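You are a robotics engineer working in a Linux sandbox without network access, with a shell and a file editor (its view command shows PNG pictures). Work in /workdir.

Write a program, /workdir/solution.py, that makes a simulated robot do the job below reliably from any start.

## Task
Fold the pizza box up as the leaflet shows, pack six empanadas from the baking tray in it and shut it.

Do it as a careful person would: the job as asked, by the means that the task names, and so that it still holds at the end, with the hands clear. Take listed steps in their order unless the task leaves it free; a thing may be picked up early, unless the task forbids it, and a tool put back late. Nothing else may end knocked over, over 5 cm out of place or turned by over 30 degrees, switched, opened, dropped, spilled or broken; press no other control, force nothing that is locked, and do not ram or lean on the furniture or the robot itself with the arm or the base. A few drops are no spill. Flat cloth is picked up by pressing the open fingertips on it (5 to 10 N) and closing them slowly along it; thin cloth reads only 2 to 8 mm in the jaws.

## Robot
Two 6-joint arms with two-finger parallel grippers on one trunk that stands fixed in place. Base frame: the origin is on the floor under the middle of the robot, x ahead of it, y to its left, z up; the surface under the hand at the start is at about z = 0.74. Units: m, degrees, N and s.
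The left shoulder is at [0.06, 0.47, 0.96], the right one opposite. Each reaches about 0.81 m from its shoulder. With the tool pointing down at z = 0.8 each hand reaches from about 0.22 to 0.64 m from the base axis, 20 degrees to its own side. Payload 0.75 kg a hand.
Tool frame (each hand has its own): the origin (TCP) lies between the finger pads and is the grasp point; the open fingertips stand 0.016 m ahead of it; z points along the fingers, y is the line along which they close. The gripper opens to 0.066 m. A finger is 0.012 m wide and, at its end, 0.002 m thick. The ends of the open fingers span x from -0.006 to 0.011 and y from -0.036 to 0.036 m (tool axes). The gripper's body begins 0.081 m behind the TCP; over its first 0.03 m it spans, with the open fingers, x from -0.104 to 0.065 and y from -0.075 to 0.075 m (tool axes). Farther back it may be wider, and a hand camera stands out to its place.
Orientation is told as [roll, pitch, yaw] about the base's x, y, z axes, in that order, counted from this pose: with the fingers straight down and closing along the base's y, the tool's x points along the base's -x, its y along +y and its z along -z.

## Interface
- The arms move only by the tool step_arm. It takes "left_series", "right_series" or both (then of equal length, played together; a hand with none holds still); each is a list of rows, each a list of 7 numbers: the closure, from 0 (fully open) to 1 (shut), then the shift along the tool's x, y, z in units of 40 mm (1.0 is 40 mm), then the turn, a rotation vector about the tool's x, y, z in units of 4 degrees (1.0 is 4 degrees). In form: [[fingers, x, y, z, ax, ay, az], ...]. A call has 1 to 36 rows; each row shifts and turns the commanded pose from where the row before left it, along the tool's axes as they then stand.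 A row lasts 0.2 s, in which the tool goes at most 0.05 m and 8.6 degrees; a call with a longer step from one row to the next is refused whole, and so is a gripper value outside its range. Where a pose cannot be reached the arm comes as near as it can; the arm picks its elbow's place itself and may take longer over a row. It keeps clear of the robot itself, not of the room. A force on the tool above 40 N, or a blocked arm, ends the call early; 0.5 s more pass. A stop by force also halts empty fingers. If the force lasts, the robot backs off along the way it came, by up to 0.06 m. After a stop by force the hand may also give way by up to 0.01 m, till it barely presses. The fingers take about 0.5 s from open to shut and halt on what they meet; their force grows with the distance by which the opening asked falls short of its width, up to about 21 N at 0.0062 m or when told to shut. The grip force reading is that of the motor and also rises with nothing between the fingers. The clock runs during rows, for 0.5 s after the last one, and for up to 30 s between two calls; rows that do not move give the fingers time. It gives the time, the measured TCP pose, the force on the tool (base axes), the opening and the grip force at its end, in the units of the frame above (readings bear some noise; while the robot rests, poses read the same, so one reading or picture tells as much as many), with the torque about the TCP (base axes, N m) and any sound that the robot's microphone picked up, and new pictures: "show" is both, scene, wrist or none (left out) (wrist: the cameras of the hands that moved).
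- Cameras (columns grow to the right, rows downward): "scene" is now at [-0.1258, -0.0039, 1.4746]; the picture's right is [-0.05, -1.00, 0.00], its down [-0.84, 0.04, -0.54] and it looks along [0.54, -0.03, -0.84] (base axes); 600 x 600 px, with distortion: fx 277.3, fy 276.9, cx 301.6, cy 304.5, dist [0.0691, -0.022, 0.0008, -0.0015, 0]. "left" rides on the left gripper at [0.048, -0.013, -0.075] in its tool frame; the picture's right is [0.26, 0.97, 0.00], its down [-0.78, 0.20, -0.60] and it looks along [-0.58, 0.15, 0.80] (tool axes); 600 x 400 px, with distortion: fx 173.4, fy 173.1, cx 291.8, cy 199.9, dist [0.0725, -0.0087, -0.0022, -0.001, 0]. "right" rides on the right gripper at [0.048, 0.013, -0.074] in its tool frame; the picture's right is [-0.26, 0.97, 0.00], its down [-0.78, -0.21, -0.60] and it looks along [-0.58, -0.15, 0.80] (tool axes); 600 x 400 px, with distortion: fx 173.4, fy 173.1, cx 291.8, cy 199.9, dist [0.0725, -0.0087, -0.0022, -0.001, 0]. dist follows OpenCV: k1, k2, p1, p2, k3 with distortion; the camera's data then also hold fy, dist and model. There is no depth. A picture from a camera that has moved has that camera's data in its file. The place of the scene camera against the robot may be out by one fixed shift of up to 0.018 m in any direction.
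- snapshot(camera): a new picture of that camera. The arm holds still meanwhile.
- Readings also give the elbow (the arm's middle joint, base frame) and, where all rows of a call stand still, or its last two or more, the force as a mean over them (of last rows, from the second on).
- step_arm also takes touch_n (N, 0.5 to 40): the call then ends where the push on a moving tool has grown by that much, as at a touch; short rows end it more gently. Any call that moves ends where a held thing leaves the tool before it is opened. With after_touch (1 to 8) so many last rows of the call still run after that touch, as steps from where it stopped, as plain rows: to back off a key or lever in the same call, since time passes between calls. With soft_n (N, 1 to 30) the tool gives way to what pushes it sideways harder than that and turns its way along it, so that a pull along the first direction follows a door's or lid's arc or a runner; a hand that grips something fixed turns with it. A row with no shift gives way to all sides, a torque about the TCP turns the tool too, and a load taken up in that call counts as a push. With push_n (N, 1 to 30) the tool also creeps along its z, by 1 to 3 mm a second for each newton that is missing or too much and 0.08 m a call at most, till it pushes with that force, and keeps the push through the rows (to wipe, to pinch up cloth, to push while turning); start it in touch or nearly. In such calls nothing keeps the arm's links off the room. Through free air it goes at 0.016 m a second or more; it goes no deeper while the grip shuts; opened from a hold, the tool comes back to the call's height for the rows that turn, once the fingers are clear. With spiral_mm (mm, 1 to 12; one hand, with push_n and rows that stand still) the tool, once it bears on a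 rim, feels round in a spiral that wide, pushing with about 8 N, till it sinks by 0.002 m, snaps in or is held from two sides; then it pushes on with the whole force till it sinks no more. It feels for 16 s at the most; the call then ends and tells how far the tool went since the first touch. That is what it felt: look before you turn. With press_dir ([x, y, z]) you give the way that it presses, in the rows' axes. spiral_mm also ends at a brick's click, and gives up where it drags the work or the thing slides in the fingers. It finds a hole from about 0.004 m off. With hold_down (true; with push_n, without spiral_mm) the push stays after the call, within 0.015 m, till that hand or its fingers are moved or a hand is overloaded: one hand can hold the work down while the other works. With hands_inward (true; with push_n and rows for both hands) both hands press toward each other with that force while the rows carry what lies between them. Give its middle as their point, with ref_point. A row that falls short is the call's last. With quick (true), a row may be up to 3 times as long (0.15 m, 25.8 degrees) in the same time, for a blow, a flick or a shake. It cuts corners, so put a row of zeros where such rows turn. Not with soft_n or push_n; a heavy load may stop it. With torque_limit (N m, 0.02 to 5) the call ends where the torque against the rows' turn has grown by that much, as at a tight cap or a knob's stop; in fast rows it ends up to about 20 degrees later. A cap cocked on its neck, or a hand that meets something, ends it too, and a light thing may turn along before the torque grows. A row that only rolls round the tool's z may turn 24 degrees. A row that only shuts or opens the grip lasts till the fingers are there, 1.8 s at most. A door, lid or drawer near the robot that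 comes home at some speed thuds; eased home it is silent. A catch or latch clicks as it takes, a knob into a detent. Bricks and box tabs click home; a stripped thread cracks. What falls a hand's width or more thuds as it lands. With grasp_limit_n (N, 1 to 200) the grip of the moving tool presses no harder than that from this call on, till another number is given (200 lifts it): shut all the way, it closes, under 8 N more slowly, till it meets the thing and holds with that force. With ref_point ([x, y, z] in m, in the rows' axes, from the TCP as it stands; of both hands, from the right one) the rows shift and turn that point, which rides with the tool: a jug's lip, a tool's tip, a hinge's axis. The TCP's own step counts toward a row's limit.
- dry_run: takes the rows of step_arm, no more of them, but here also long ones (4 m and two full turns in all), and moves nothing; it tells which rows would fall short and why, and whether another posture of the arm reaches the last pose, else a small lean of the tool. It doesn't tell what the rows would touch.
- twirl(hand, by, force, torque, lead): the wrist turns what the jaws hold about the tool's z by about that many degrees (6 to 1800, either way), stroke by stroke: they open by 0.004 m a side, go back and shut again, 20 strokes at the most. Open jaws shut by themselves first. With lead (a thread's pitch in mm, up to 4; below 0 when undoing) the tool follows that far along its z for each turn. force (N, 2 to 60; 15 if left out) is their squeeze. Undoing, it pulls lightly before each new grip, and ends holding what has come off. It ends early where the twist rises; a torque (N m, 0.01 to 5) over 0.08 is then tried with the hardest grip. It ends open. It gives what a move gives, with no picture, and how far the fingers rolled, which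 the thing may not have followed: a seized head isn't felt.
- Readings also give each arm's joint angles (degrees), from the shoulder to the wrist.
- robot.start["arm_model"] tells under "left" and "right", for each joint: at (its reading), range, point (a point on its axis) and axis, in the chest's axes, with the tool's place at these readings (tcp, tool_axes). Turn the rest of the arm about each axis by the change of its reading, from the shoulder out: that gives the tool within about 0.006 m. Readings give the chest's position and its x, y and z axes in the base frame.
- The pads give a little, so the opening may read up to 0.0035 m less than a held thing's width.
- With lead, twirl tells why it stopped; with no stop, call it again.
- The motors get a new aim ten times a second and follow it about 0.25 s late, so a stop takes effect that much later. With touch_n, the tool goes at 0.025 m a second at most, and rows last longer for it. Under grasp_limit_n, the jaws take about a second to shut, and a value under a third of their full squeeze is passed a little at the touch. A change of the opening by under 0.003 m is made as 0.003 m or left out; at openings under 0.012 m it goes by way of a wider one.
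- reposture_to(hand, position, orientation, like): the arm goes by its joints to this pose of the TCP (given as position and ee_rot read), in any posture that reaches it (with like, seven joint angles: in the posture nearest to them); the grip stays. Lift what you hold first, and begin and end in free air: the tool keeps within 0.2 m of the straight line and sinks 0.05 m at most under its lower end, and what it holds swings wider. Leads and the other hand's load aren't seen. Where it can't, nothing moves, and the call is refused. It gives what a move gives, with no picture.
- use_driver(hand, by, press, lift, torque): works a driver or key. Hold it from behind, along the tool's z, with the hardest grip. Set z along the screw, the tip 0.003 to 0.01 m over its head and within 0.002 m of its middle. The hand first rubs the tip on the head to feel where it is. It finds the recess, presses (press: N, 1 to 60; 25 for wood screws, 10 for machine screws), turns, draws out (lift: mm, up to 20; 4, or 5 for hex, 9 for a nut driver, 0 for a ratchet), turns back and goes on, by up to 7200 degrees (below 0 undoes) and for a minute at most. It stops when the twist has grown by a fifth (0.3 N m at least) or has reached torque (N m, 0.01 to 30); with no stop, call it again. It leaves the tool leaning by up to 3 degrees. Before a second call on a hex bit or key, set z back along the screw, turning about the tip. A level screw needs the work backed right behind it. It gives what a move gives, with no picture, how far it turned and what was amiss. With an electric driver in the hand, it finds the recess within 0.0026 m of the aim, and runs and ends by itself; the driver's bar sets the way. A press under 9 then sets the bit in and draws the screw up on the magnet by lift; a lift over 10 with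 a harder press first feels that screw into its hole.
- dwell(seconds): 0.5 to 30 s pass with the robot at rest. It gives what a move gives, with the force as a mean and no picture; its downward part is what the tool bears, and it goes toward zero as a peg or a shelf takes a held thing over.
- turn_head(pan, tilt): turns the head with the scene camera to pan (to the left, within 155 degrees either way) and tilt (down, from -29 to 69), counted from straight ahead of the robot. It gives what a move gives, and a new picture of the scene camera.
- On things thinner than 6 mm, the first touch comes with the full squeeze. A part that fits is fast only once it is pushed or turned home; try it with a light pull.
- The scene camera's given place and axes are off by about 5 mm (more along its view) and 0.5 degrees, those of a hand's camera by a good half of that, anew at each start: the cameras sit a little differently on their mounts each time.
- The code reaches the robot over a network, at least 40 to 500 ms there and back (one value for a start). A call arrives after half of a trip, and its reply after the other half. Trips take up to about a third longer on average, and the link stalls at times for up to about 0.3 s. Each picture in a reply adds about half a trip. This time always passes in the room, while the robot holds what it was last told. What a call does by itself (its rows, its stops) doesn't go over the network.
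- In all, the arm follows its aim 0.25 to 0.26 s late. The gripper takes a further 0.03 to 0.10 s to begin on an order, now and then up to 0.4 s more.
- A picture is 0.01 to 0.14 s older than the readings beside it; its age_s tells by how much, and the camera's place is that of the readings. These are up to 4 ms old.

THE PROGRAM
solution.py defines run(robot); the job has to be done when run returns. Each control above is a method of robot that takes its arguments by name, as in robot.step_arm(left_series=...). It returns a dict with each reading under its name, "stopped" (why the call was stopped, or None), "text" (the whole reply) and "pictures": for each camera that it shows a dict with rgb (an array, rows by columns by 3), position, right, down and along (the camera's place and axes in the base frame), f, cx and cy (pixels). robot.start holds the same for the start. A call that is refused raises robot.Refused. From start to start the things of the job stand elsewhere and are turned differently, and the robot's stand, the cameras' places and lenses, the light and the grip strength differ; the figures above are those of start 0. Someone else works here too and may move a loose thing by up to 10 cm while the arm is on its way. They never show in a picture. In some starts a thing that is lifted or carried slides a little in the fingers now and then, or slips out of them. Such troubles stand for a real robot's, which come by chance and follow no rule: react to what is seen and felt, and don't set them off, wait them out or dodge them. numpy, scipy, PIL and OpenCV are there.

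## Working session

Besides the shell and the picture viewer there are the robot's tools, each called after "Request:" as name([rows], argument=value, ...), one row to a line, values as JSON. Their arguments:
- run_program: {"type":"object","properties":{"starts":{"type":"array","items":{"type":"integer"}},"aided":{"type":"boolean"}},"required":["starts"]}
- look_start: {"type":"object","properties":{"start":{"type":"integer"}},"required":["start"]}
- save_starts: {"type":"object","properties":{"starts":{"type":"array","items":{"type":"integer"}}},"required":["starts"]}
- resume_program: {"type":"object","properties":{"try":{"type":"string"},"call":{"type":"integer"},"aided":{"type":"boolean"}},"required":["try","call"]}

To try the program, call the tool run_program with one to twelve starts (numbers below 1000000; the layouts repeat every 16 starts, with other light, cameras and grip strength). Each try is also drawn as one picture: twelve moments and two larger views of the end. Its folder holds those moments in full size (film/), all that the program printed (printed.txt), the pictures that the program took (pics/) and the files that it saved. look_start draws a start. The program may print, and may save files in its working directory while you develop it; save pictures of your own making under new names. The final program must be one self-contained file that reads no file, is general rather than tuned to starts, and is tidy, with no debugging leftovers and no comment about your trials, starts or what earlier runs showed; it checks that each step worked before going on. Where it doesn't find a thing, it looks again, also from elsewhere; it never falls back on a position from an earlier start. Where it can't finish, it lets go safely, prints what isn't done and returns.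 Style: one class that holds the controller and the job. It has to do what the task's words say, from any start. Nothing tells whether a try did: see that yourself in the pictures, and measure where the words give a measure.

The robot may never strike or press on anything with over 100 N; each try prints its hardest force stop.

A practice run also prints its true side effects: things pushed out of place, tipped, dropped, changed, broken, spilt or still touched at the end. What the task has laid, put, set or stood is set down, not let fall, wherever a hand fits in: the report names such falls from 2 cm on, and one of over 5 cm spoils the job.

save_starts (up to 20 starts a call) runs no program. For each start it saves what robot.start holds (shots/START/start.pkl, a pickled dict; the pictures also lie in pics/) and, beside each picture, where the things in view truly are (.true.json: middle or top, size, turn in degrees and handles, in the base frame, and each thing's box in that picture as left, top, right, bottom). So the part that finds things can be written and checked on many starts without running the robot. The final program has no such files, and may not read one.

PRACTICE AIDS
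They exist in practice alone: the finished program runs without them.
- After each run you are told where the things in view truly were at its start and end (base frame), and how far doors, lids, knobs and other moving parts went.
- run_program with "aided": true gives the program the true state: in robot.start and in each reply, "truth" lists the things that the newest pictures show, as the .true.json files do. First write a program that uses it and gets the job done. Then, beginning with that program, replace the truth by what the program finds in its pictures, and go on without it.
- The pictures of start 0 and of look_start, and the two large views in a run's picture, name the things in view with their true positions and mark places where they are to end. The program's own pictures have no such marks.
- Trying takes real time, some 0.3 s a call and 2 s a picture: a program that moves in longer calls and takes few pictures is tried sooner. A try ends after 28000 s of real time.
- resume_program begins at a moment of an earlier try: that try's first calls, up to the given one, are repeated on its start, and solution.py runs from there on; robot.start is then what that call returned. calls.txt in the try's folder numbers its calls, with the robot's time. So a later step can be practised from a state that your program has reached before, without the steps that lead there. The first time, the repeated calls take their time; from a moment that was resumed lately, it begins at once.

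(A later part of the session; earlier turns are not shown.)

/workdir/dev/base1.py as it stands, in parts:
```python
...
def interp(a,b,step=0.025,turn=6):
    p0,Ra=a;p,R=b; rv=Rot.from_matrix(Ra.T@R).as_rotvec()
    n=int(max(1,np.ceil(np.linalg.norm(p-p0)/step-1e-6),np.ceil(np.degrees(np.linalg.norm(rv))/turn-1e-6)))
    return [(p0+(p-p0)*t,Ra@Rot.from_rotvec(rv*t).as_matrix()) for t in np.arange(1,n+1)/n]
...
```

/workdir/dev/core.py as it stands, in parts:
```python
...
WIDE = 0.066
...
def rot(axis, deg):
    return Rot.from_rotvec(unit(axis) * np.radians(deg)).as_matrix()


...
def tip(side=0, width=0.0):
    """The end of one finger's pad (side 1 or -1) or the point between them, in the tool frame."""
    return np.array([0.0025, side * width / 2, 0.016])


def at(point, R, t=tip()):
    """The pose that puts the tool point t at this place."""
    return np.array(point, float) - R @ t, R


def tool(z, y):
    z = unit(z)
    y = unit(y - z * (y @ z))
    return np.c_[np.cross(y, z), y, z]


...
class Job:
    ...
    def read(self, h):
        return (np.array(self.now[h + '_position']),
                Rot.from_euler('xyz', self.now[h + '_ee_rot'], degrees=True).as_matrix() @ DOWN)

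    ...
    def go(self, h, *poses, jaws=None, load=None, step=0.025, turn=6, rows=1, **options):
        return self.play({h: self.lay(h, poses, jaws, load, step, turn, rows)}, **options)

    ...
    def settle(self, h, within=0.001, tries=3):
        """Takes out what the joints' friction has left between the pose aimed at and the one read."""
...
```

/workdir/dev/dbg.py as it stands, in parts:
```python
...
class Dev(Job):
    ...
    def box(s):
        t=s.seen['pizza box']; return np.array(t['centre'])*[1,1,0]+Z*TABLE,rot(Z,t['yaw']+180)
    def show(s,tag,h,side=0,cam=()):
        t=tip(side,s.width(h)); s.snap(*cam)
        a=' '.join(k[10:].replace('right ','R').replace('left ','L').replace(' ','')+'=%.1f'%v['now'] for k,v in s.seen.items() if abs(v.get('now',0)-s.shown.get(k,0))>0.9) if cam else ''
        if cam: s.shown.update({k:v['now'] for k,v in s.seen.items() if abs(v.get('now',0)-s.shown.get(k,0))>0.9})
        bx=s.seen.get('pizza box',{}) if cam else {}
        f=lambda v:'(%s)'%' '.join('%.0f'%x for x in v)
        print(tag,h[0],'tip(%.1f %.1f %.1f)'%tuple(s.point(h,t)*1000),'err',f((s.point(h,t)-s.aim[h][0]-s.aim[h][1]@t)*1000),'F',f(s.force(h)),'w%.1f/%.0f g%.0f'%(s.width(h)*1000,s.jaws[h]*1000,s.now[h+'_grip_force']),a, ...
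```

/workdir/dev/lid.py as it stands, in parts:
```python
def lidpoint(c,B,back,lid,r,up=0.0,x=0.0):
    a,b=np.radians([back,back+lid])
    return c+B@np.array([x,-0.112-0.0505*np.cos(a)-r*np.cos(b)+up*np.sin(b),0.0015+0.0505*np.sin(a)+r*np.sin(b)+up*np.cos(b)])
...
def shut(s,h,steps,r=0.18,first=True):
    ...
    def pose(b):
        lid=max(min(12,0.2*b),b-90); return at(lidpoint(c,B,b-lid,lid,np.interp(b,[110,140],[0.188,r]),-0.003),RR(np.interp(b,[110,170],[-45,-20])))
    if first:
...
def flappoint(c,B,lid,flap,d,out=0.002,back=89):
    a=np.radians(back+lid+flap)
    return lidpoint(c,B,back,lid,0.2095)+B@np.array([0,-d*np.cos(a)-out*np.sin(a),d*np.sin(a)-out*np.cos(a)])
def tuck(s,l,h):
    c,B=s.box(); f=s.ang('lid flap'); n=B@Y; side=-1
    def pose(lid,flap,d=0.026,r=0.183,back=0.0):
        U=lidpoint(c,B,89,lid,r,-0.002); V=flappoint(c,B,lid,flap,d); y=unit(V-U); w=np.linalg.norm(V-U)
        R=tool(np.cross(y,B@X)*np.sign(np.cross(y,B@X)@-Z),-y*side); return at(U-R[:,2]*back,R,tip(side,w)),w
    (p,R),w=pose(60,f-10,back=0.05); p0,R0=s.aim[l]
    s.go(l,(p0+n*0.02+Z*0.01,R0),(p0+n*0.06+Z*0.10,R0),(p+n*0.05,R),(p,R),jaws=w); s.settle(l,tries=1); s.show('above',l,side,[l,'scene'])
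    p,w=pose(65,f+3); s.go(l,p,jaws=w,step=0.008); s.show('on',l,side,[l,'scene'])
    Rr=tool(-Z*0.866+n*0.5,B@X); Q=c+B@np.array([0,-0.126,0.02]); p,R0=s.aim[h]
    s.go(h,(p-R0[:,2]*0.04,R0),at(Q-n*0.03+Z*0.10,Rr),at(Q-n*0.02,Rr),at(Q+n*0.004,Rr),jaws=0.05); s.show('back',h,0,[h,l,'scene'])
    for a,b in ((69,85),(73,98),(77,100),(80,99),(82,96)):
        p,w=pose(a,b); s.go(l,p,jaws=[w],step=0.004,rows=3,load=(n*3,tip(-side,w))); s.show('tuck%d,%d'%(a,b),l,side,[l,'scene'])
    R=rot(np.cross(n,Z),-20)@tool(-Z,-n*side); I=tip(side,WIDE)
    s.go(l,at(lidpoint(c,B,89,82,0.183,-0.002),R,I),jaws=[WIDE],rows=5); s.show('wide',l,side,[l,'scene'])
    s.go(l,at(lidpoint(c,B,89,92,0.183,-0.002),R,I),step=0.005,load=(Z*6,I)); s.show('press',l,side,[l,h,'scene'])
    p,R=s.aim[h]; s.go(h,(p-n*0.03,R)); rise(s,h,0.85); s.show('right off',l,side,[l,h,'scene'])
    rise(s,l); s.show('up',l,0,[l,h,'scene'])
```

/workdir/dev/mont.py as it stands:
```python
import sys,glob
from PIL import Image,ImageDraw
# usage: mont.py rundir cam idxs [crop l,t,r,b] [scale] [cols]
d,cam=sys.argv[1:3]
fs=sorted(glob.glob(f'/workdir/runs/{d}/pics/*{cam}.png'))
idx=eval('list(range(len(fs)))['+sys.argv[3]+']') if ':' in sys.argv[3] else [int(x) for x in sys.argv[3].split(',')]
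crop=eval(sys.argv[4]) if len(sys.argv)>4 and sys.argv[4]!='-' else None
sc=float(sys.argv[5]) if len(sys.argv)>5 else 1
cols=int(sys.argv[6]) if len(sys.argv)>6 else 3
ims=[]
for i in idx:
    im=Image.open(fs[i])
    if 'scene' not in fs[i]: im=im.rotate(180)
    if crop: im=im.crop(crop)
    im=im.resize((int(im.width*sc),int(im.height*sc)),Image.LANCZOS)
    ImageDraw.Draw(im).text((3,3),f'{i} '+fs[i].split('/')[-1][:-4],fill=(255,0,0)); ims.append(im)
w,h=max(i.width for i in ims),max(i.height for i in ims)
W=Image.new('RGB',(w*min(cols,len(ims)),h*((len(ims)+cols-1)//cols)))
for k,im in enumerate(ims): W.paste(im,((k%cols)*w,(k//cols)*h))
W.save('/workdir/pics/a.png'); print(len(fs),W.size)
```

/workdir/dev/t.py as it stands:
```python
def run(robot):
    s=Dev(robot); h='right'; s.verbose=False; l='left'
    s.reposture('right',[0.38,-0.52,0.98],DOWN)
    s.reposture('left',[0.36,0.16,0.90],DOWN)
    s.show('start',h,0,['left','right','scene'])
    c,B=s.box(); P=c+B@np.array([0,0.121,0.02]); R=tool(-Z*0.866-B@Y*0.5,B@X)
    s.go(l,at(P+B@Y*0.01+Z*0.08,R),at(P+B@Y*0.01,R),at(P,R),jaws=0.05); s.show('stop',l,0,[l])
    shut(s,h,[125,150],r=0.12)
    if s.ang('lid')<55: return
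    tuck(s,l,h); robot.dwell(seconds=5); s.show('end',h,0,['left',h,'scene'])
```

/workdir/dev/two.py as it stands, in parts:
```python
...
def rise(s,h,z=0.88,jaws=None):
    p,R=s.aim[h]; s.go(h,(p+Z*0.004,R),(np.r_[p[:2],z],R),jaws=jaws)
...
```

View /workdir/pics/a.png

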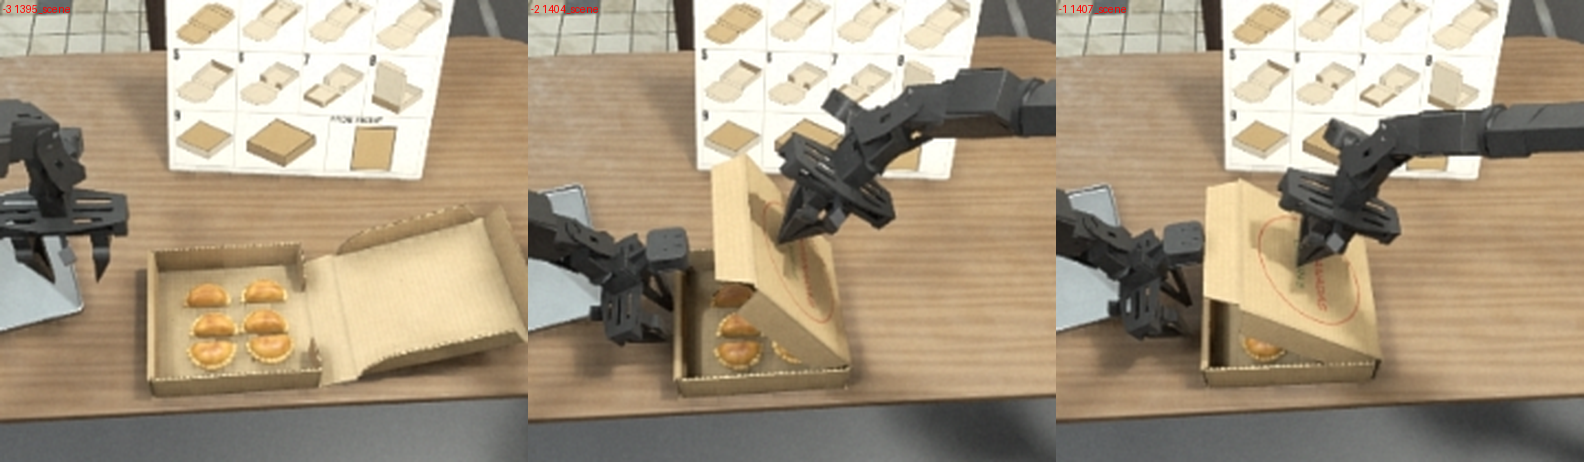

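```bash
cd /workdir && python3 - <<'EOF'
s=open('dev/t.py').read()
s=s.replace("P=c+B@np.array([0,0.121,0.02]); R=tool(-Z*0.866-B@Y*0.5,B@X)","P=c+B@np.array([0,0.116,0.03]); R=tool(-Z-B@Y,B@Y)").replace("jaws=0.05); s.show('stop'","jaws=0.0); s.show('stop'")
open('dev/t.py','w').write(s)
s=open('dev/lid.py').read()
s=s.replace("(p0+n*0.02+Z*0.01,R0),(p0+n*0.06+Z*0.10,R0),(p+n*0.05,R),(p,R),jaws=w)","(p0+n*0.04+Z*0.01,R0),(p0+n*0.07+Z*0.12,R0),(p+n*0.05,R),(p,R),jaws=[0,0,w,w])").replace("back=0.05)","back=0.04)")
open('dev/lid.py','w').write(s)
EOF
./mk.sh dev/core.py dev/dbg.py dev/fold.py dev/two.py dev/lid.py dev/t.py
```

```text
(no output)
```

Request:
resume_program(try="066_start0", call=1300, aided=true)

```text
start 0: the program ran to its end; ended at 1897 s after 62 calls; force stops 1, the hardest at 44 N; side effects: pizza box lid is still touched; picture: runs/069_start0/film.png
truly, at the start (base frame, m): pizza box middle [0.43, -0.1, 0.741], turned -180.0 degrees; empanada middle [0.49, 0.329, 0.757], turned -161.0 degrees; pizza box inside top [0.43, -0.102, 0.743], turned -180.0 degrees; empanada middle [0.427, 0.233, 0.757], turned 10.0 degrees; empanada middle [0.407, 0.307, 0.757], turned 21.0 degrees; empanada middle [0.51, 0.255, 0.757], turned 18.0 degrees; empanada middle [0.593, 0.277, 0.757], turned -168.0 degrees; empanada middle [0.574, 0.351, 0.757], turned 8.0 degrees; pizza box right side middle [0.299, -0.1, 0.741], turned to 0.0 degrees (shut 90.0, open 0.0); baking tray middle [0.5, 0.292, 0.746], turned -75.0 degrees; pizza box right front ear middle [0.299, 0.037, 0.741], turned to -0.0 degrees (shut 90.0, open 0.0); pizza box front wall middle [0.43, 0.036, 0.741], turned to -0.0 degrees (shut 90.0, open 0.0); pizza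 box wall top middle [0.43, 0.064, 0.741], turned to 0.0 degrees (shut 90.0, open 0.0); pizza box inner wall middle [0.43, 0.091, 0.741], turned to 0.0 degrees (shut 90.0, open 0.0); pizza box right back ear middle [0.299, -0.236, 0.741], turned to 0.0 degrees (shut 90.0, open 0.0); pizza box back wall middle [0.43, -0.237, 0.741], turned to -0.0 degrees (shut 90.0, open 0.0)
truly, at the end (base frame, m): pizza box middle [0.358, -0.028, 0.741], turned -179.0 degrees; empanada middle [0.302, 0.001, 0.756], turned 91.0 degrees; pizza box lid flap middle [0.356, 0.053, 0.891], turned to 65.0 degrees (shut 90.0, open 0.0); pizza box back wall middle [0.359, -0.142, 0.766], turned to 83.2 degrees (shut 90.0, open 0.0); pizza box wall top middle [0.356, 0.081, 0.791], turned to 89.4 degrees (shut 90.0, open 0.0); pizza box lid middle [0.358, -0.054, 0.846], turned to 65.2 degrees (shut 90.0, open 0.0); pizza box inner wall middle [0.356, 0.077, 0.767], turned to 89.7 degrees (shut 90.0, open 0.0); pizza box front wall middle [0.356, 0.084, 0.766], turned to 89.4 degrees (shut 90.0, open 0.0); pizza box left lid wing middle [0.459, -0.039, 0.831], turned to 92.3 degrees (shut 90.0, open 0.0); pizza box right lid wing middle [0.255, -0.043, 0.831], turned to 87.5 degrees (shut 90.0, open 0.0); pizza box left side middle [0.464, -0.026, 0.766], turned to 90.1 degrees (shut 90.0, open 0.0); pizza box right side middle [0.251, -0.029, 0.766], turned to 89.6 degrees (shut 90.0, open 0.0); baking tray middle [0.501, 0.295, 0.746], turned -76.0 degrees; box leaflet middle [0.753, -0.164, 0.873], turned -97.0 degrees
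truly, parts that move: pizza box right side turns from 90 (shut) to 0 (open) degrees: 0 at the start, 0 to 89.7 on the way, 89.6 at the end; pizza box right front ear turns from 90 (shut) to 0 (open) degrees: -0 at the start, -0 to -0 on the way, -0 at the end; pizza box front wall turns from 90 (shut) to 0 (open) degrees: -0 at the start, -0 to 89.4 on the way, 89.4 at the end; pizza box wall top turns from 90 (shut) to 0 (open) degrees: 0 at the start, 0 to 89.5 on the way, 89.4 at the end; pizza box inner wall turns from 90 (shut) to 0 (open) degrees: 0 at the start, 0 to 89.7 on the way, 89.7 at the end; pizza box right back ear turns from 90 (shut) to 0 (open) degrees: 0 at the start, 0 to 93.4 on the way, 93.4 at the end; pizza box back wall turns from 90 (shut) to 0 (open) degrees: -0 at the start, -0 to 90.5 on the way, 83.2 at the end; pizza box lid flap turns from 90 (shut) to 0 (open) degrees: 64.7 at the start, 64.5 to 106.7 on the way, 65 at the end
start r tip(372.9 -517.6 957.8) err (1 -0 -0) F (-7 2 -3) w40.4/40 g0 walltop=89.5 frontwall=89.4 innerwall=89.7 lidflap=64.7 Rside=89.7 Lside=90.2 lid=-2.0 (357 -30) -179.0 
stop l tip(354.3 86.9 769.4) err (-1 1 -1) F (-5 3 4) w0.0/0 g10 Rbackear=93.4 (357 -30) -179.0 
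lid125 r tip(358.9 -57.3 921.0) err (1 -1 1) F (-8 -8 0) w0.0/0 g17 lid=34.0 Llidwing=92.6 Rlidwing=86.5 (357 -28) -179.0 
lid150 r tip(358.6 -40.2 856.1) err (1 -1 2) F (-7 -8 2) w0.0/0 g16 lid=58.3 Rlidwing=87.6 backwall=90.5 (357 -28) -179.0 
above l tip(355.7 12.8 928.6) err (-1 0 1) F (-9 14 -3) w48.2/48 g0 Lbackear=90.1 (357 -28) -179.0 
on l tip(353.5 15.0 889.1) err (-3 -8 15) F (6 -11 5) w45.2/46 g0 lidflap=75.9 lid=61.2 (357 -28) -179.0 
back r tip(356.7 -151.9 759.6) err (-2 -2 -0) F (-6 -6 4) w50.4/50 g0 lid=60.0 (357 -28) -179.0 
tuck69,85 l tip(356.0 26.5 863.9) err (-0 -1 1) F (8 -9 -2) w42.6/41 g1 lidflap=94.7 lid=66.5 (357 -28) -179.0 
tuck73,98 l tip(355.8 33.3 850.7) err (-0 0 0) F (7 -6 -3) w36.9/37 g0 lidflap=105.6 lid=71.3 (357 -28) -179.0 
tuck77,100 l tip(356.0 36.3 839.0) err (0 0 1) F (1 -0 4) w37.1/37 g1 lidflap=106.7 lid=75.1 (357 -28) -179.0 
tuck80,99 l tip(355.9 38.5 830.6) err (0 0 2) F (2 -0 5) w37.2/37 g1 lid=77.6 (357 -28) -179.0 
tuck82,96 l tip(355.9 40.0 823.0) err (0 0 1) F (-0 0 4) w37.3/38 g1 lidflap=104.5 lid=80.1 (357 -28) -179.0 
wide l tip(355.6 36.3 826.8) err (-0 -3 4) F (-6 5 3) w66.0/66 g0 lidflap=82.0 lid=78.5 (357 -28) -179.0 
  >> ['stopped in row 7 (left hand): the force on the tool passed its limit a']
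press l tip(355.5 33.5 815.2) err (-0 0 -0) F (1 -1 -6) w66.0/66 g0 lidflap=64.5 lid=84.0 backwall=88.4 (358 -28) -179.0 
right off l tip(355.6 32.8 817.0) err (0 -1 2) F (2 -1 -5) w66.0/66 g0  (358 -28) -179.0 
up l tip(359.2 59.7 883.7) err (4 -4 19) F (1 0 -6) w66.0/66 g0 lid=65.7 backwall=83.4 (358 -28) -179.0 
end r tip(360.7 -185.4 840.1) err (1 -5 3) F (0 0 -6) w50.4/50 g0  (358 -28) -179.0
```

```bash
cd /workdir && python3 dev/mont.py 069_start0 scene -12,-10,-6,-5,-4,-1 "(200,130,440,360)" 2.0 3
```

```text
17 (1440, 920)
```

View /workdir/pics/a.png

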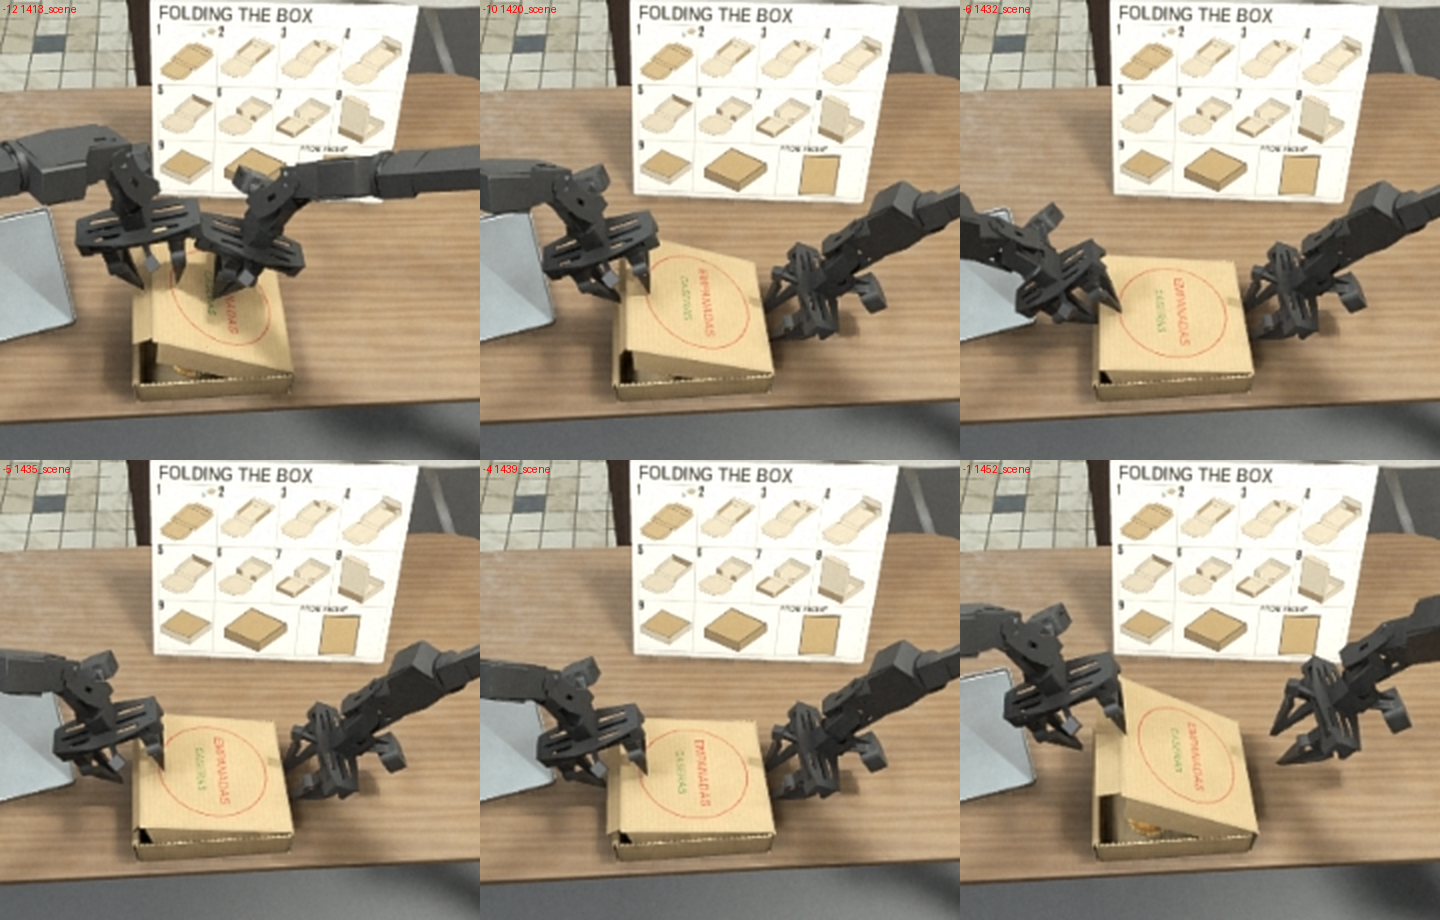

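```bash
cd /workdir && python3 - <<'EOF'
s=open('dev/lid.py').read()
s=s.replace("RR(np.interp(b,[110,170],[-45,-20]))","RR(-45)")
s=s[:s.index('def tuck')]+'''def tuck(s,l,h):
    c,B=s.box(); n=B@Y; side=-1; ax=np.cross(n,Z)
    RR=lambda a: rot(ax,-a)@tool(-Z,-n*side)
    top=lambda lid: lidpoint(c,B,90,lid,0.185,-0.002)
    def pose(lid,V):
        v=V-top(lid); w=np.linalg.norm(v)
        return at(top(lid),RR(np.degrees(np.arcsin(-v[2]/w))),tip(side,w)),w
    I=tip(side,WIDE); p0,R0=s.aim[l]; P=top(60)
    s.go(l,(p0+n*0.04+Z*0.01,R0),(p0+n*0.08+Z*0.12,R0),at(P+n*0.06+Z*0.03,RR(15),I),at(P+Z*0.02,RR(15),I),jaws=[0,0,WIDE,WIDE]); s.settle(l,tries=1); s.show('above',l,side,[l,'scene'])
    s.go(l,at(top(64),RR(15),I),step=0.008); s.show('on',l,side,[l,'scene'])
    Rr=tool(-Z*0.866+n*0.5,B@X); Q=c+B@np.array([0,-0.126,0.02]); p,R0=s.aim[h]
    s.go(h,(p-R0[:,2]*0.04,R0),at(Q-n*0.03+Z*0.10,Rr),at(Q-n*0.02,Rr),at(Q+n*0.004,Rr),jaws=0.05); s.show('back',h,0,[h,l,'scene'])
    for a,b,d in ((68,75,.03),(72,92,.028),(76,97,.026),(80,95,.025),(82,92,.022),(84,88,.017)):
        p,w=pose(a,flappoint(c,B,a,b,d,back=90)); s.go(l,p,jaws=[w],step=0.004,rows=3,load=(n*3+Z*(a>79)*3,tip(-side,w))); s.show('tuck%d,%d'%(a,b),l,side,[l,'scene'])
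    for a,y in ((86,0.112),(87,0.135)):
        p,w=pose(a,c+B@np.array([0,y,0.056])); s.go(l,p,jaws=[min(w,WIDE)],rows=4,load=(Z*4,tip(side,w))); s.show('wide',l,side,[l,'scene'])
    s.go(l,at(top(90),RR(12),I),jaws=[WIDE],step=0.004,load=(Z*8,I)); s.show('press',l,side,[l,h,'scene'])
    p,R=s.aim[h]; s.go(h,(p-n*0.03,R)); rise(s,h,0.85); s.show('right off',l,side,[l,h,'scene'])
    p,R=s.aim[l]; s.go(l,(p+Z*0.02,R),step=0.004); s.show('up',l,0,[l,h,'scene']); rise(s,l,0.95)
'''
open('dev/lid.py','w').write(s)
s=open('dev/t.py').read()
s=s.replace("r=0.12","r=0.10")
open('dev/t.py','w').write(s)
EOF
./mk.sh dev/core.py dev/dbg.py dev/fold.py dev/two.py dev/lid.py dev/t.py
```

```text
(no output)
```

Request:
resume_program(try="066_start0", call=1300, aided=true)

```text
start 0: the program ran to its end; ended at 1905 s after 70 calls; force stops 0; side effects: none; picture: runs/070_start0/film.png
truly, at the start (base frame, m): pizza box middle [0.43, -0.1, 0.741], turned -180.0 degrees; empanada middle [0.49, 0.329, 0.757], turned -161.0 degrees; pizza box inside top [0.43, -0.102, 0.743], turned -180.0 degrees; empanada middle [0.427, 0.233, 0.757], turned 10.0 degrees; empanada middle [0.407, 0.307, 0.757], turned 21.0 degrees; empanada middle [0.51, 0.255, 0.757], turned 18.0 degrees; empanada middle [0.593, 0.277, 0.757], turned -168.0 degrees; empanada middle [0.574, 0.351, 0.757], turned 8.0 degrees; pizza box right side middle [0.299, -0.1, 0.741], turned to 0.0 degrees (shut 90.0, open 0.0); baking tray middle [0.5, 0.292, 0.746], turned -75.0 degrees; pizza box right front ear middle [0.299, 0.037, 0.741], turned to -0.0 degrees (shut 90.0, open 0.0); pizza box front wall middle [0.43, 0.036, 0.741], turned to -0.0 degrees (shut 90.0, open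 0.0); pizza box wall top middle [0.43, 0.064, 0.741], turned to 0.0 degrees (shut 90.0, open 0.0); pizza box inner wall middle [0.43, 0.091, 0.741], turned to 0.0 degrees (shut 90.0, open 0.0); pizza box right back ear middle [0.299, -0.236, 0.741], turned to 0.0 degrees (shut 90.0, open 0.0); pizza box back wall middle [0.43, -0.237, 0.741], turned to -0.0 degrees (shut 90.0, open 0.0)
truly, at the end (base frame, m): pizza box middle [0.358, -0.026, 0.741], turned -179.0 degrees; pizza box inside top [0.358, -0.028, 0.743], turned -179.0 degrees; pizza box back wall middle [0.36, -0.138, 0.766], turned to 89.3 degrees (shut 90.0, open 0.0); pizza box wall top middle [0.356, 0.082, 0.791], turned to 89.4 degrees (shut 90.0, open 0.0); pizza box lid middle [0.358, -0.032, 0.787], turned to 92.5 degrees (shut 90.0, open 0.0); pizza box inner wall middle [0.356, 0.078, 0.767], turned to 89.7 degrees (shut 90.0, open 0.0); pizza box front wall middle [0.356, 0.085, 0.766], turned to 89.4 degrees (shut 90.0, open 0.0); pizza box lid flap middle [0.357, 0.074, 0.764], turned to 87.6 degrees (shut 90.0, open 0.0); pizza box left lid wing middle [0.459, -0.028, 0.768], turned to 92.2 degrees (shut 90.0, open 0.0); pizza box right lid wing middle [0.255, -0.031, 0.768], turned to 87.9 degrees (shut 90.0, open 0.0); pizza box right side middle [0.251, -0.028, 0.766], turned to 89.6 degrees (shut 90.0, open 0.0); pizza box left side middle [0.465, -0.025, 0.766], turned to 90.1 degrees (shut 90.0, open 0.0); baking tray middle [0.501, 0.295, 0.746], turned -76.0 degrees; box leaflet middle [0.753, -0.164, 0.873], turned -97.0 degrees
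truly, parts that move: pizza box right side turns from 90 (shut) to 0 (open) degrees: 0 at the start, 0 to 89.7 on the way, 89.6 at the end; pizza box right front ear turns from 90 (shut) to 0 (open) degrees: -0 at the start, -0 to -0 on the way, -0 at the end; pizza box front wall turns from 90 (shut) to 0 (open) degrees: -0 at the start, -0 to 89.4 on the way, 89.4 at the end; pizza box wall top turns from 90 (shut) to 0 (open) degrees: 0 at the start, 0 to 89.5 on the way, 89.4 at the end; pizza box inner wall turns from 90 (shut) to 0 (open) degrees: 0 at the start, 0 to 89.7 on the way, 89.7 at the end; pizza box right back ear turns from 90 (shut) to 0 (open) degrees: 0 at the start, 0 to 93.4 on the way, 93.4 at the end; pizza box back wall turns from 90 (shut) to 0 (open) degrees: -0 at the start, -0 to 90.5 on the way, 89.3 at the end; pizza box lid flap turns from 90 (shut) to 0 (open) degrees: 64.7 at the start, 64.7 to 96.6 on the way, 87.6 at the end
start r tip(372.9 -517.6 957.8) err (1 -0 -0) F (-7 2 -3) w40.4/40 g0 walltop=89.5 frontwall=89.4 innerwall=89.7 lidflap=64.7 Rside=89.7 Lside=90.2 lid=-2.0 (357 -30) -179.0 
stop l tip(354.3 86.9 769.4) err (-1 1 -1) F (-5 3 4) w0.0/0 g10 Rbackear=93.4 (357 -30) -179.0 
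lid125 r tip(359.1 -63.3 913.4) err (2 -1 2) F (1 0 5) w0.0/0 g17 lid=33.6 Llidwing=92.6 Rlidwing=86.5 (357 -28) -179.0 
lid150 r tip(358.2 -57.5 845.9) err (1 -1 1) F (-6 -7 5) w0.0/0 g16 lid=58.0 Rlidwing=87.6 backwall=90.5 (357 -28) -179.0 
above l tip(356.7 19.3 905.9) err (0 0 -0) F (-8 9 0) w66.0/66 g0 Lbackear=90.1 (358 -28) -179.0 
on l tip(358.0 24.0 874.9) err (2 -1 -0) F (1 -2 4) w66.0/66 g0 lid=63.1 (358 -28) -179.0 
back r tip(356.6 -152.2 759.4) err (-3 -2 -1) F (-6 -6 4) w49.5/50 g0  (358 -28) -179.0 
tuck68,75 l tip(358.0 24.0 863.0) err (2 -0 -2) F (7 -4 2) w59.5/46 g5 lidflap=68.5 lid=72.3 backwall=84.9 (358 -28) -179.0 
tuck72,92 l tip(358.5 26.3 857.8) err (2 -3 3) F (6 -6 1) w53.2/39 g7 lidflap=86.8 lid=73.4 (358 -28) -179.0 
tuck76,97 l tip(358.9 31.0 845.0) err (3 -1 1) F (0 1 6) w53.4/36 g4 lid=77.6 (358 -28) -179.0 
tuck80,95 l tip(357.9 40.7 822.8) err (2 -0 -4) F (-0 -1 5) w38.2/36 g1 lidflap=96.5 lid=83.9 backwall=87.4 (358 -28) -179.0 
tuck82,92 l tip(358.0 42.8 816.2) err (2 -0 -4) F (-6 9 4) w35.5/35 g0 lidflap=93.5 lid=85.4 (358 -28) -179.0 
tuck84,88 l tip(357.2 43.8 810.0) err (1 -1 -3) F (-7 8 3) w31.9/33 g1 lid=87.3 (358 -28) -179.0 
wide l tip(355.7 42.3 803.9) err (-0 -2 -3) F (-6 6 3) w41.5/41 g0 lidflap=90.1 lid=88.6 (358 -28) -179.0 
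wide l tip(357.1 47.0 798.0) err (1 2 -6) F (-7 8 2) w62.9/63 g0 lid=89.6 backwall=88.7 (358 -28) -179.0 
press l tip(355.4 46.2 786.5) err (-0 1 -7) F (5 -7 4) w66.0/66 g0 lidflap=85.6 lid=94.2 backwall=87.6 (358 -28) -179.0 
right off l tip(355.3 46.3 786.5) err (-0 1 -7) F (4 -6 2) w66.0/66 g0  (358 -28) -179.0 
up l tip(358.3 77.2 805.6) err (3 -0 -2) F (0 0 -6) w65.9/66 g0 lidflap=87.6 lid=92.5 backwall=89.3 (358 -28) -179.0 
end r tip(360.3 -181.6 840.5) err (1 -2 3) F (1 1 -5) w49.5/50 g0  (358 -26) -179.0
```

```bash
cd /workdir && cp dev/t.py dev/t_shut.py && python3 dev/mont.py 070_start0 scene -10,-9,-1 "(200,130,440,360)" 2.0 3
```

```text
19 (1440, 460)
```

View /workdir/pics/a.png

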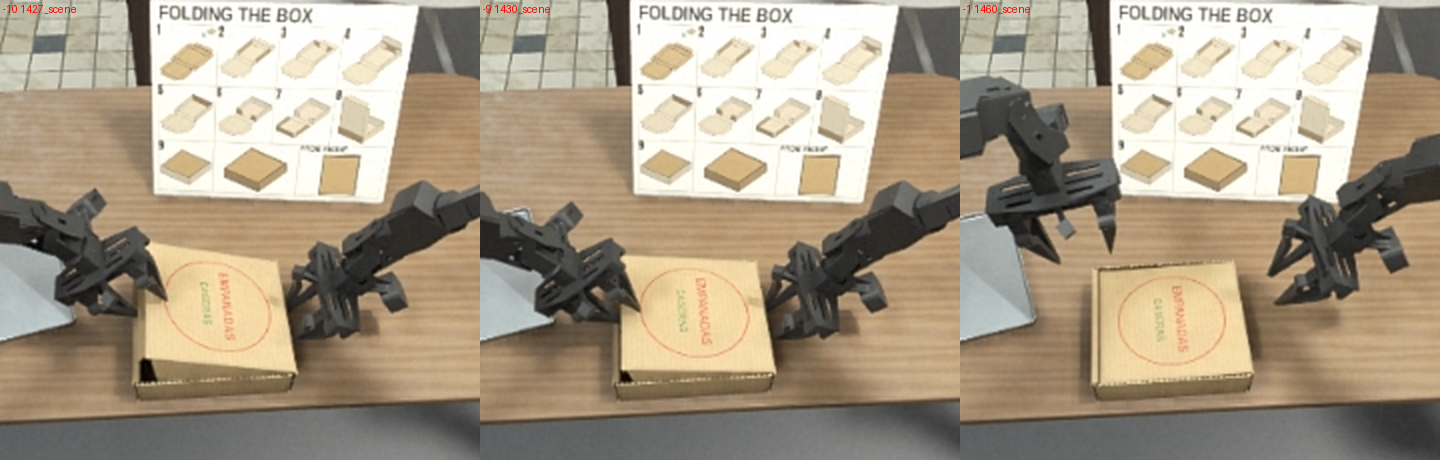

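```bash
cd /workdir && cat dev/pnp.py dev/bundle.py; cat dev/exp1.py | head -60; ls runs | tr '\n' ' '; du -sh runs
```

```text
import numpy as np,cv2,pickle
from scipy.spatial.transform import Rotation as Rot
from scipy.ndimage import map_coordinates
from geo import *
from kin import *
# half outline (x>0), from the front to the back, mm
HALF=np.array([(0,214.8),(41,214.8),(43,218.4),(75,218.4),(77,214.8),(103,214.8),(106,168),(109,164.8),(143.6,164.8),(154,146.8),(154,108),(156,108),(156,-109),(154,-109),(154,-146),(143.6,-164.8),(109,-164.8),(102,-171),(112,-173),(122,-178),(136,-194),(143,-212),(143,-350.5),(102.5,-366),(102,-372),(97,-373),(86,-414),(0,-414)],float)/1000
def segs(H):
    P=np.vstack([H,(H*[-1,1])[::-1][1:-1]]); return P,np.roll(P,-1,0)
def samples(H,ds=0.004):
    A,B=segs(H); out=[]
    for i,(a,b) in enumerate(zip(A,B)):
        L=np.linalg.norm(b-a)
        if L<0.008: continue
        n=max(1,int((L-0.004)/ds))
        for t in (np.arange(n)+.5)/n:
            t=(0.002+t*(L-0.004))/L; d=(b-a)/L
            out.append((*(a+t*(b-a)),-d[1],d[0],i,t))
    return np.array(out)
def project(c,q):
    z=np.maximum(q[:,2],1e-3);x=q[:,0]/z;y=q[:,1]/z;r2=np.minimum(x*x+y*y,6)
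    k1,k2,p1,p2,k3=c.d; g=1+k1*r2+k2*r2*r2
    uv=np.c_[c.K[0,0]*(x*g+2*p1*x*y+p2*(r2+2*x*x))+c.K[0,2],c.K[1,1]*(y*g+p1*(r2+2*y*y)+2*p2*x*y)+c.K[1,2]]
    uv[(q[:,2]<0.01)|(r2>=5)]=-999
    return uv
def fit(c,T,S,ranges=(28,20,14,8,5,3,3),top=0.0015,prior=(0.015,0.07)):
    """T=(R,t): box->world. returns corrected camera (R rows, pos)"""
    gray=np.log(cv2.GaussianBlur(c.rgb.astype('f').mean(2),(0,0),0.7)+8)
    P=np.c_[S[:,:2],np.full(len(S),top)]@T[0].T+T[1]; N=np.c_[S[:,2:4],np.zeros(len(S))]@T[0].T
    D=np.cross(N,[0,0,1.])
    x=np.zeros(6); H,W=gray.shape
    def pr(x,P): return project(c,(P-c.pos-x[:3])@(c.R@Rot.from_rotvec(x[3:]).as_matrix().T).T)
    for rg in ranges:
        uv=pr(x,P); t=pr(x,P+D*1e-3)-uv; t/=np.linalg.norm(t,axis=1)[:,None]+1e-9
        n=np.c_[-t[:,1],t[:,0]]; n*=np.sign(((pr(x,P+N*1e-3)-uv)*n).sum(1))[:,None]
        k=np.arange(-rg-2,rg+2.1,0.5); G=uv[:,None]+n[:,None]*k[None,:,None]
        v=sum(map_coordinates(gray,[G[...,1]+o*t[:,1:2],G[...,0]+o*t[:,0:1]],order=1,cval=np.nan) for o in (-1,0,1))/3
        g=v[:,:-4]-v[:,4:]; lo=np.log(75)
        g=np.where((np.nan_to_num(np.minimum(v[:,4:],np.roll(v,-3,1)[:,4:]))>lo)&(np.nan_to_num(v[:,:-4])>np.log(140)),np.nan_to_num(g),0)
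        kk=k[2:-2]; j=np.argmax(np.minimum(g,0.35)*np.exp(-0.5*(kk/rg)**2)+0.2*g,1); j=np.clip(j,1,len(kk)-2); i=np.arange(len(S))
        a,b,d=g[i,j-1],g[i,j],g[i,j+1]; off=kk[j]+0.5*np.clip(0.5*(a-d)/np.minimum(a-2*b+d,-1e-6),-1,1)
        ok=(b>0.08)&(a>0)&(d>0); tgt=uv+n*off[:,None]
        for it in range(4):
            u=pr(x,P); r=((tgt-u)*n).sum(1)
            J=np.array([((pr(x+e*1e-5,P)-u)*n).sum(1)/1e-5 for e in np.eye(6)]).T
            sg=max(0.4,rg/5); w=ok/(1+(r/sg)**2)/sg**2
            Pi=np.diag([prior[0]**-2]*3+[prior[1]**-2]*3)*4
            A=J.T@(J*w[:,None])+Pi; x=x+np.linalg.solve(A,J.T@(w*r)-Pi@x)
    good=ok&(abs(r)<1.2)
    return dict(x=x,n=good.sum(),nok=ok.sum(),rms=np.sqrt(np.mean(r[good]**2)),cov=np.linalg.inv(A),uv=u,tgt=tgt,ok=ok,good=good,r=r,nrm=n,P=P,
                R=c.R@Rot.from_rotvec(x[3:]).as_matrix().T,pos=c.pos+x[:3])
if __name__=='__main__':
    from PIL import Image
    np.set_printoptions(precision=1,suppress=True,linewidth=160)
    S=samples(HALF); res={}
    for st in (0,12,3):
        D=pickle.load(open(f'../runs/005_start{st}/cal.pkl','rb')); T=(np.eye(3),np.array(D['box']['centre'])+[0,0,0.0005])
        ims=[]
        for d in D['data']:
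            if d['pic'] is None: continue
            c=Cam(d['pic']); f=fit(c,T,S); f['d']=d; res.setdefault(st,[]).append(f)
            if st==0: print(d['h'][0],np.degrees(d['q']),f['x'][:3]*1000,np.degrees(f['x'][3:]),f['n'],f['nok'],round(f['rms'],2),np.sqrt(np.diag(f['cov']))[:3]*1000)
            im=c.rgb.copy()
            for u,g in zip(f['uv'],f['good']): cv2.circle(im,tuple(int(round(a)) for a in u),1,(0,200,0) if g else (255,0,0),-1)
            ims.append(im)
        if st==0: Image.fromarray(np.vstack([np.hstack(ims[i:i+3]) for i in (0,6,18)])).save('../pics/a.png')
    pickle.dump(res,open('pnp.pkl','wb'))
from pnp import *
from scipy.optimize import least_squares
np.set_printoptions(precision=2,suppress=True,linewidth=170)
res=pickle.load(open('pnp.pkl','rb')); S=samples(HALF)
def lever(h,q):
    P,R,pts,ax=frames(h,q); lw=(np.cross(pts[3]-pts,[0,0,-1.])*ax).sum(1);lp=(np.cross(P-pts,[0,0,-1.])*ax).sum(1)
    return np.array([0,lw[1],lw[2],lp[3],lp[4],0])
def model(h,d,x):
    q=ik(h,*d['pose']); dr=np.clip((d['qs'][-1]-d['q'])/np.radians(0.3),-1,1)
    lv=lever(h,q)
    p,R=fk(h,q+x[:6]+x[12:18]*lv+x[18:24]*dr+x[24:30]*np.tanh(lv/0.01))
    c=d['pic']; p0,Rm=d['pose']
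    cp=Rm.T@(c['position']-p0)+x[6:9]; cR=Rot.from_rotvec(x[9:12]).as_matrix()@Rm.T@np.array([c['right'],c['down'],c['along']]).T
    return p+R@cp,R@cR
def resid(h,F,x):
    out=[]
    for f in F:
        p,R=model(h,f['d'],x); g=f['good']
        u=project(Cam(f['d']['pic']),(f['P'][g]-p)@R); out.append(((f['tgt'][g]-u)*f['nrm'][g]).sum(1))
    return out
if __name__=='__main__':
  for st in res:
    for h in SG:
        F=[f for f in res[st] if f['d']['h']==h]
        for name,use in (('off',[1,1,0,0,0]),('all',[1,1,1,1,0])):
            sg=np.r_[[0.05]*6,[0.003]*3,[0.006]*3,[0.05]*6,[0.02]*6,[0.02]*6]*(np.repeat(use,6)+1e-6)
            r=least_squares(lambda z:np.r_[np.concatenate(resid(h,F,z*sg)),z*3],np.zeros(30),loss='cauchy'); x=r.x*sg
            print(st,h,name,'rms %.2f med %.2f'%(np.std(r.fun),np.median(abs(r.fun))),np.degrees(x[:6]),x[6:9]*1000,np.degrees(x[9:12]),*[np.degrees(x[6*k:6*k+6]) for k in (2,3,4) if use[k]])
def box(b):
    t=b.seen['pizza box']; return np.array(t['centre'])*[1,1,0],Rz(np.radians(t['yaw']+180))
def raw(b,h,rows,**k):
    b.r=b.robot.step_arm(**{h+'_series':[[float(b.grip[h])]+[float(x) for x in r] for r in rows]},**k)
    ex=[l for l in b.r['text'].split('\n') if not l.startswith(('time','left_','right_','chest','head','stops so','left joints','right joints'))]
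    if ex: print('  >>',ex)
def free(b,h,lift):
    q0=b.q(h); R=b.read(h)[1]; n=int(np.ceil(np.linalg.norm(lift)/0.02))
    raw(b,h,[[*(R.T@lift/n/0.04),0,0,0]]*n)
    q=b.q(h); b.dirn[h]=np.clip((q-q0)/np.radians(0.25),-1,1); b.bias[h][:]=0; b.des[h]=b.pose(h)
    b.cmd[h]=fk(h,q-b.off[h]-sag(h,q)+fric(h,q)*b.dirn[h])
def turn(b,h,ax,deg,step,pt,F,**k):
    R=b.pose(h)[1]; n=max(1,int(np.ceil(abs(deg)/step))); v=R.T@ax*deg/n/4
    dn=(rot(ax,deg/2)@R).T@-Z
    raw(b,h,[[0,0,0,*v]]*n,ref_point=list(map(float,pt)),push_n=F,press_dir=list(map(float,dn)),**k)
def pinch(b,h,K,n,L,d,side,N1,N2,F,angs):
    """K crease point (box frame), n outward dir; side = tool y sign of the inner finger"""
    c,B=box(b); n=B@np.array(n,float); K=c+B@np.array(K,float); ax=np.cross(n,Z)
    yy=-n*side; R=np.c_[np.cross(yy,-Z),yy,-Z]
    RR=lambda a: rot(ax,a)@R
    P=K-n*d; w=min(0.066,L+d+0.007)
    b.path(h,[at(P+Z*0.82,RR(0.5),tipv(side,w))],w=w,grasp_limit_n=200); b.path(h,[at(P+Z*0.752,RR(0.5),tipv(side,w))]); b.settle(h,n=2)
    raw(b,h,[[0]*6]*12,push_n=F); b.show('inner',h,side); b.show('inner',h,-side)
    turn(b,h,ax,-6,0.25,tipv(side,w),F,torque_limit=0.25); b.show('level',h,-side)
    b.grip[h]=1; raw(b,h,[[0]*6],grasp_limit_n=N1); b.show('close',h,-side)
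    for i,a in enumerate(angs):
        w=b.r[h+'_opening']
        if w<L-0.005: break
        turn(b,h,ax,a,2,tipv(side,w),F); b.show('rot%d'%(a),h,-side,[h])
        if i==0: raw(b,h,[[0]*6],grasp_limit_n=N2); b.show('harder',h,-side)
    b.grip[h]=0; raw(b,h,[[0]*6])
    free(b,h,-b.pose(h)[1][:,2]*0.08); b.show('up',h,-1,[h,'scene'])
002_start1 003_start0 004_start0 005_start0 005_start12 005_start3 006_start0 007_start0 008_start0 009_start0 010_start0 011_start0 012_start0 013_start0 014_start0 015_start0 016_start0 017_start0 018_start0 019_start0 020_start0 021_start0 022_start0 023_start0 024_start0 025_start0 026_start0 027_start0 028_start0 029_start0 030_start0 031_start0 032_start0 033_start0 034_start0 035_start0 036_start0 037_start0 038_start0 039_start0 040_start0 041_start0 042_start0 043_start0 044_start0 045_start0 046_start0 047_start0 048_start0 049_start0 050_start0 051_start0 052_start0 053_start0 054_start0 055_start0 056_start0 057_start0 058_start0 059_start0 060_start0 061_start0 062_start0 063_start0 064_start0 065_start0 066_start0 067_start0 068_start0 069_start0 070_start0 830M	runs
```

```bash
cd /workdir && python3 - <<'EOF'
from PIL import Image
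W=Image.new('RGB',(4*400,4*230))
for i in range(16):
    im=Image.open(f'shots/{i}/pics/000_scene.png').crop((140,150,540,380))
    W.paste(im,((i%4)*400,(i//4)*230))
W.save('pics/a.png')
EOF
```

```text
(no output)
```

View /workdir/pics/a.png

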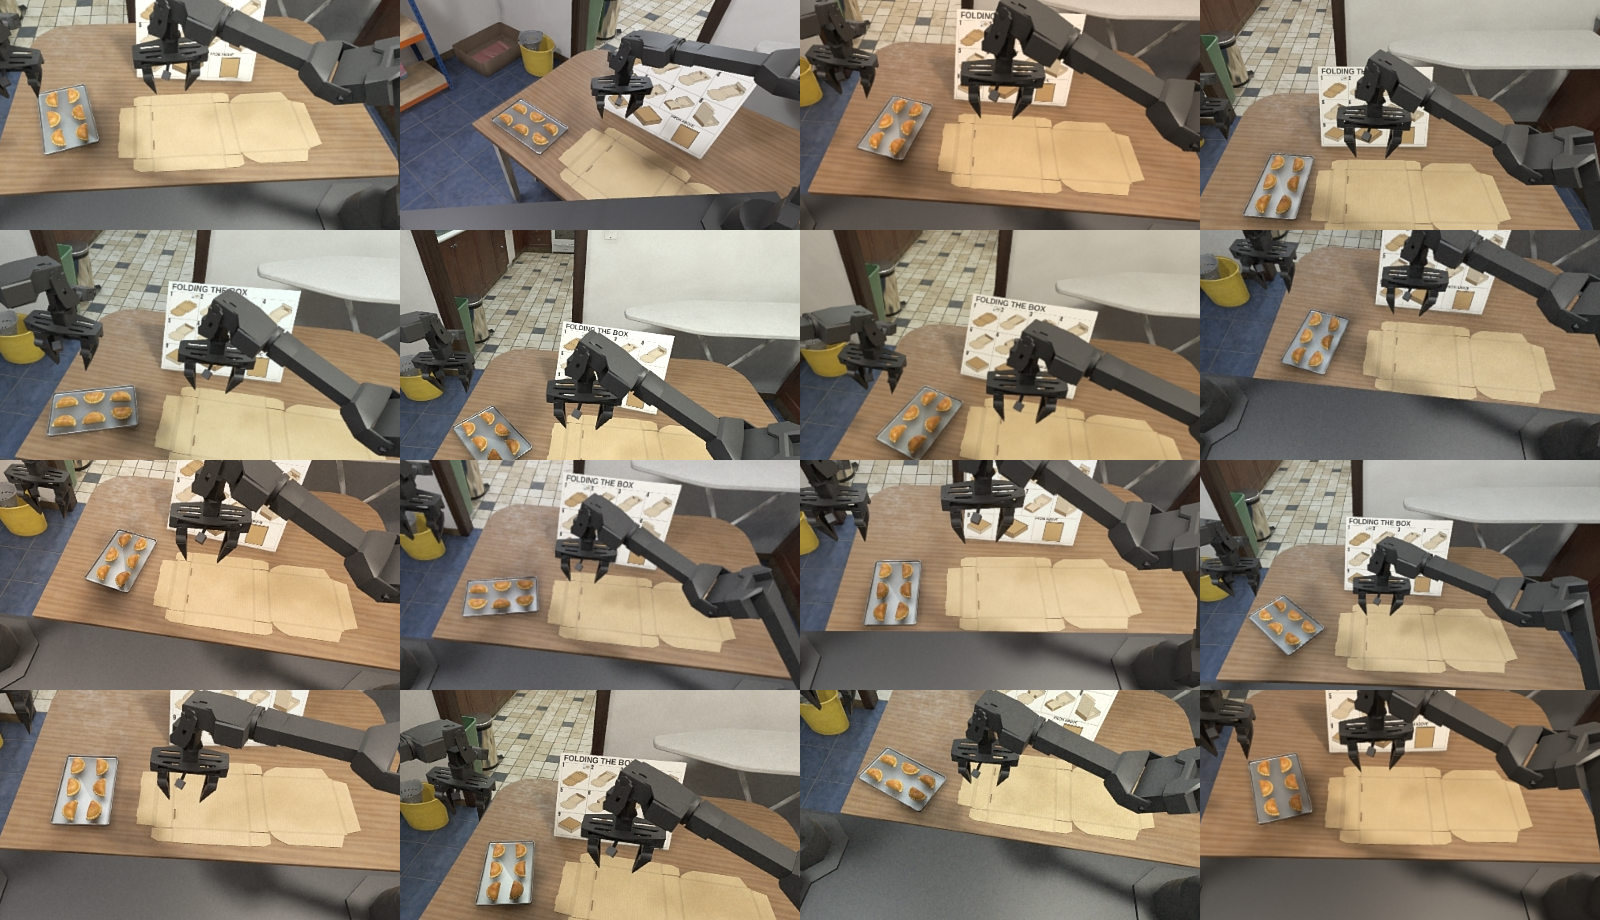

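```bash
cd /workdir && ls runs/037_start0/pics | grep -c right.png; ls runs/038_start0/pics | grep -c right.png; python3 dev/mont.py 056_start0 right 1,4,6,8,10,13 - 0.85 3; cat runs/056_start0/pics/$(ls runs/056_start0/pics | grep right.json | head -1) | cut -c1-900
```

```text
102
3
50 (1530, 680)
{"position": [0.2937, -0.426, 0.9144], "right": [-0.9597, 0.2781, 0.0403], "down": [0.244, 0.7537, 0.6103], "along": [0.1394, 0.5956, -0.7912], "f": 173.4, "cx": 291.8, "cy": 199.9, "fy": 173.1, "dist": [0.0725, -0.0087, -0.0022, -0.001, 0], "model": "radial", "age_s": 0.085}
```

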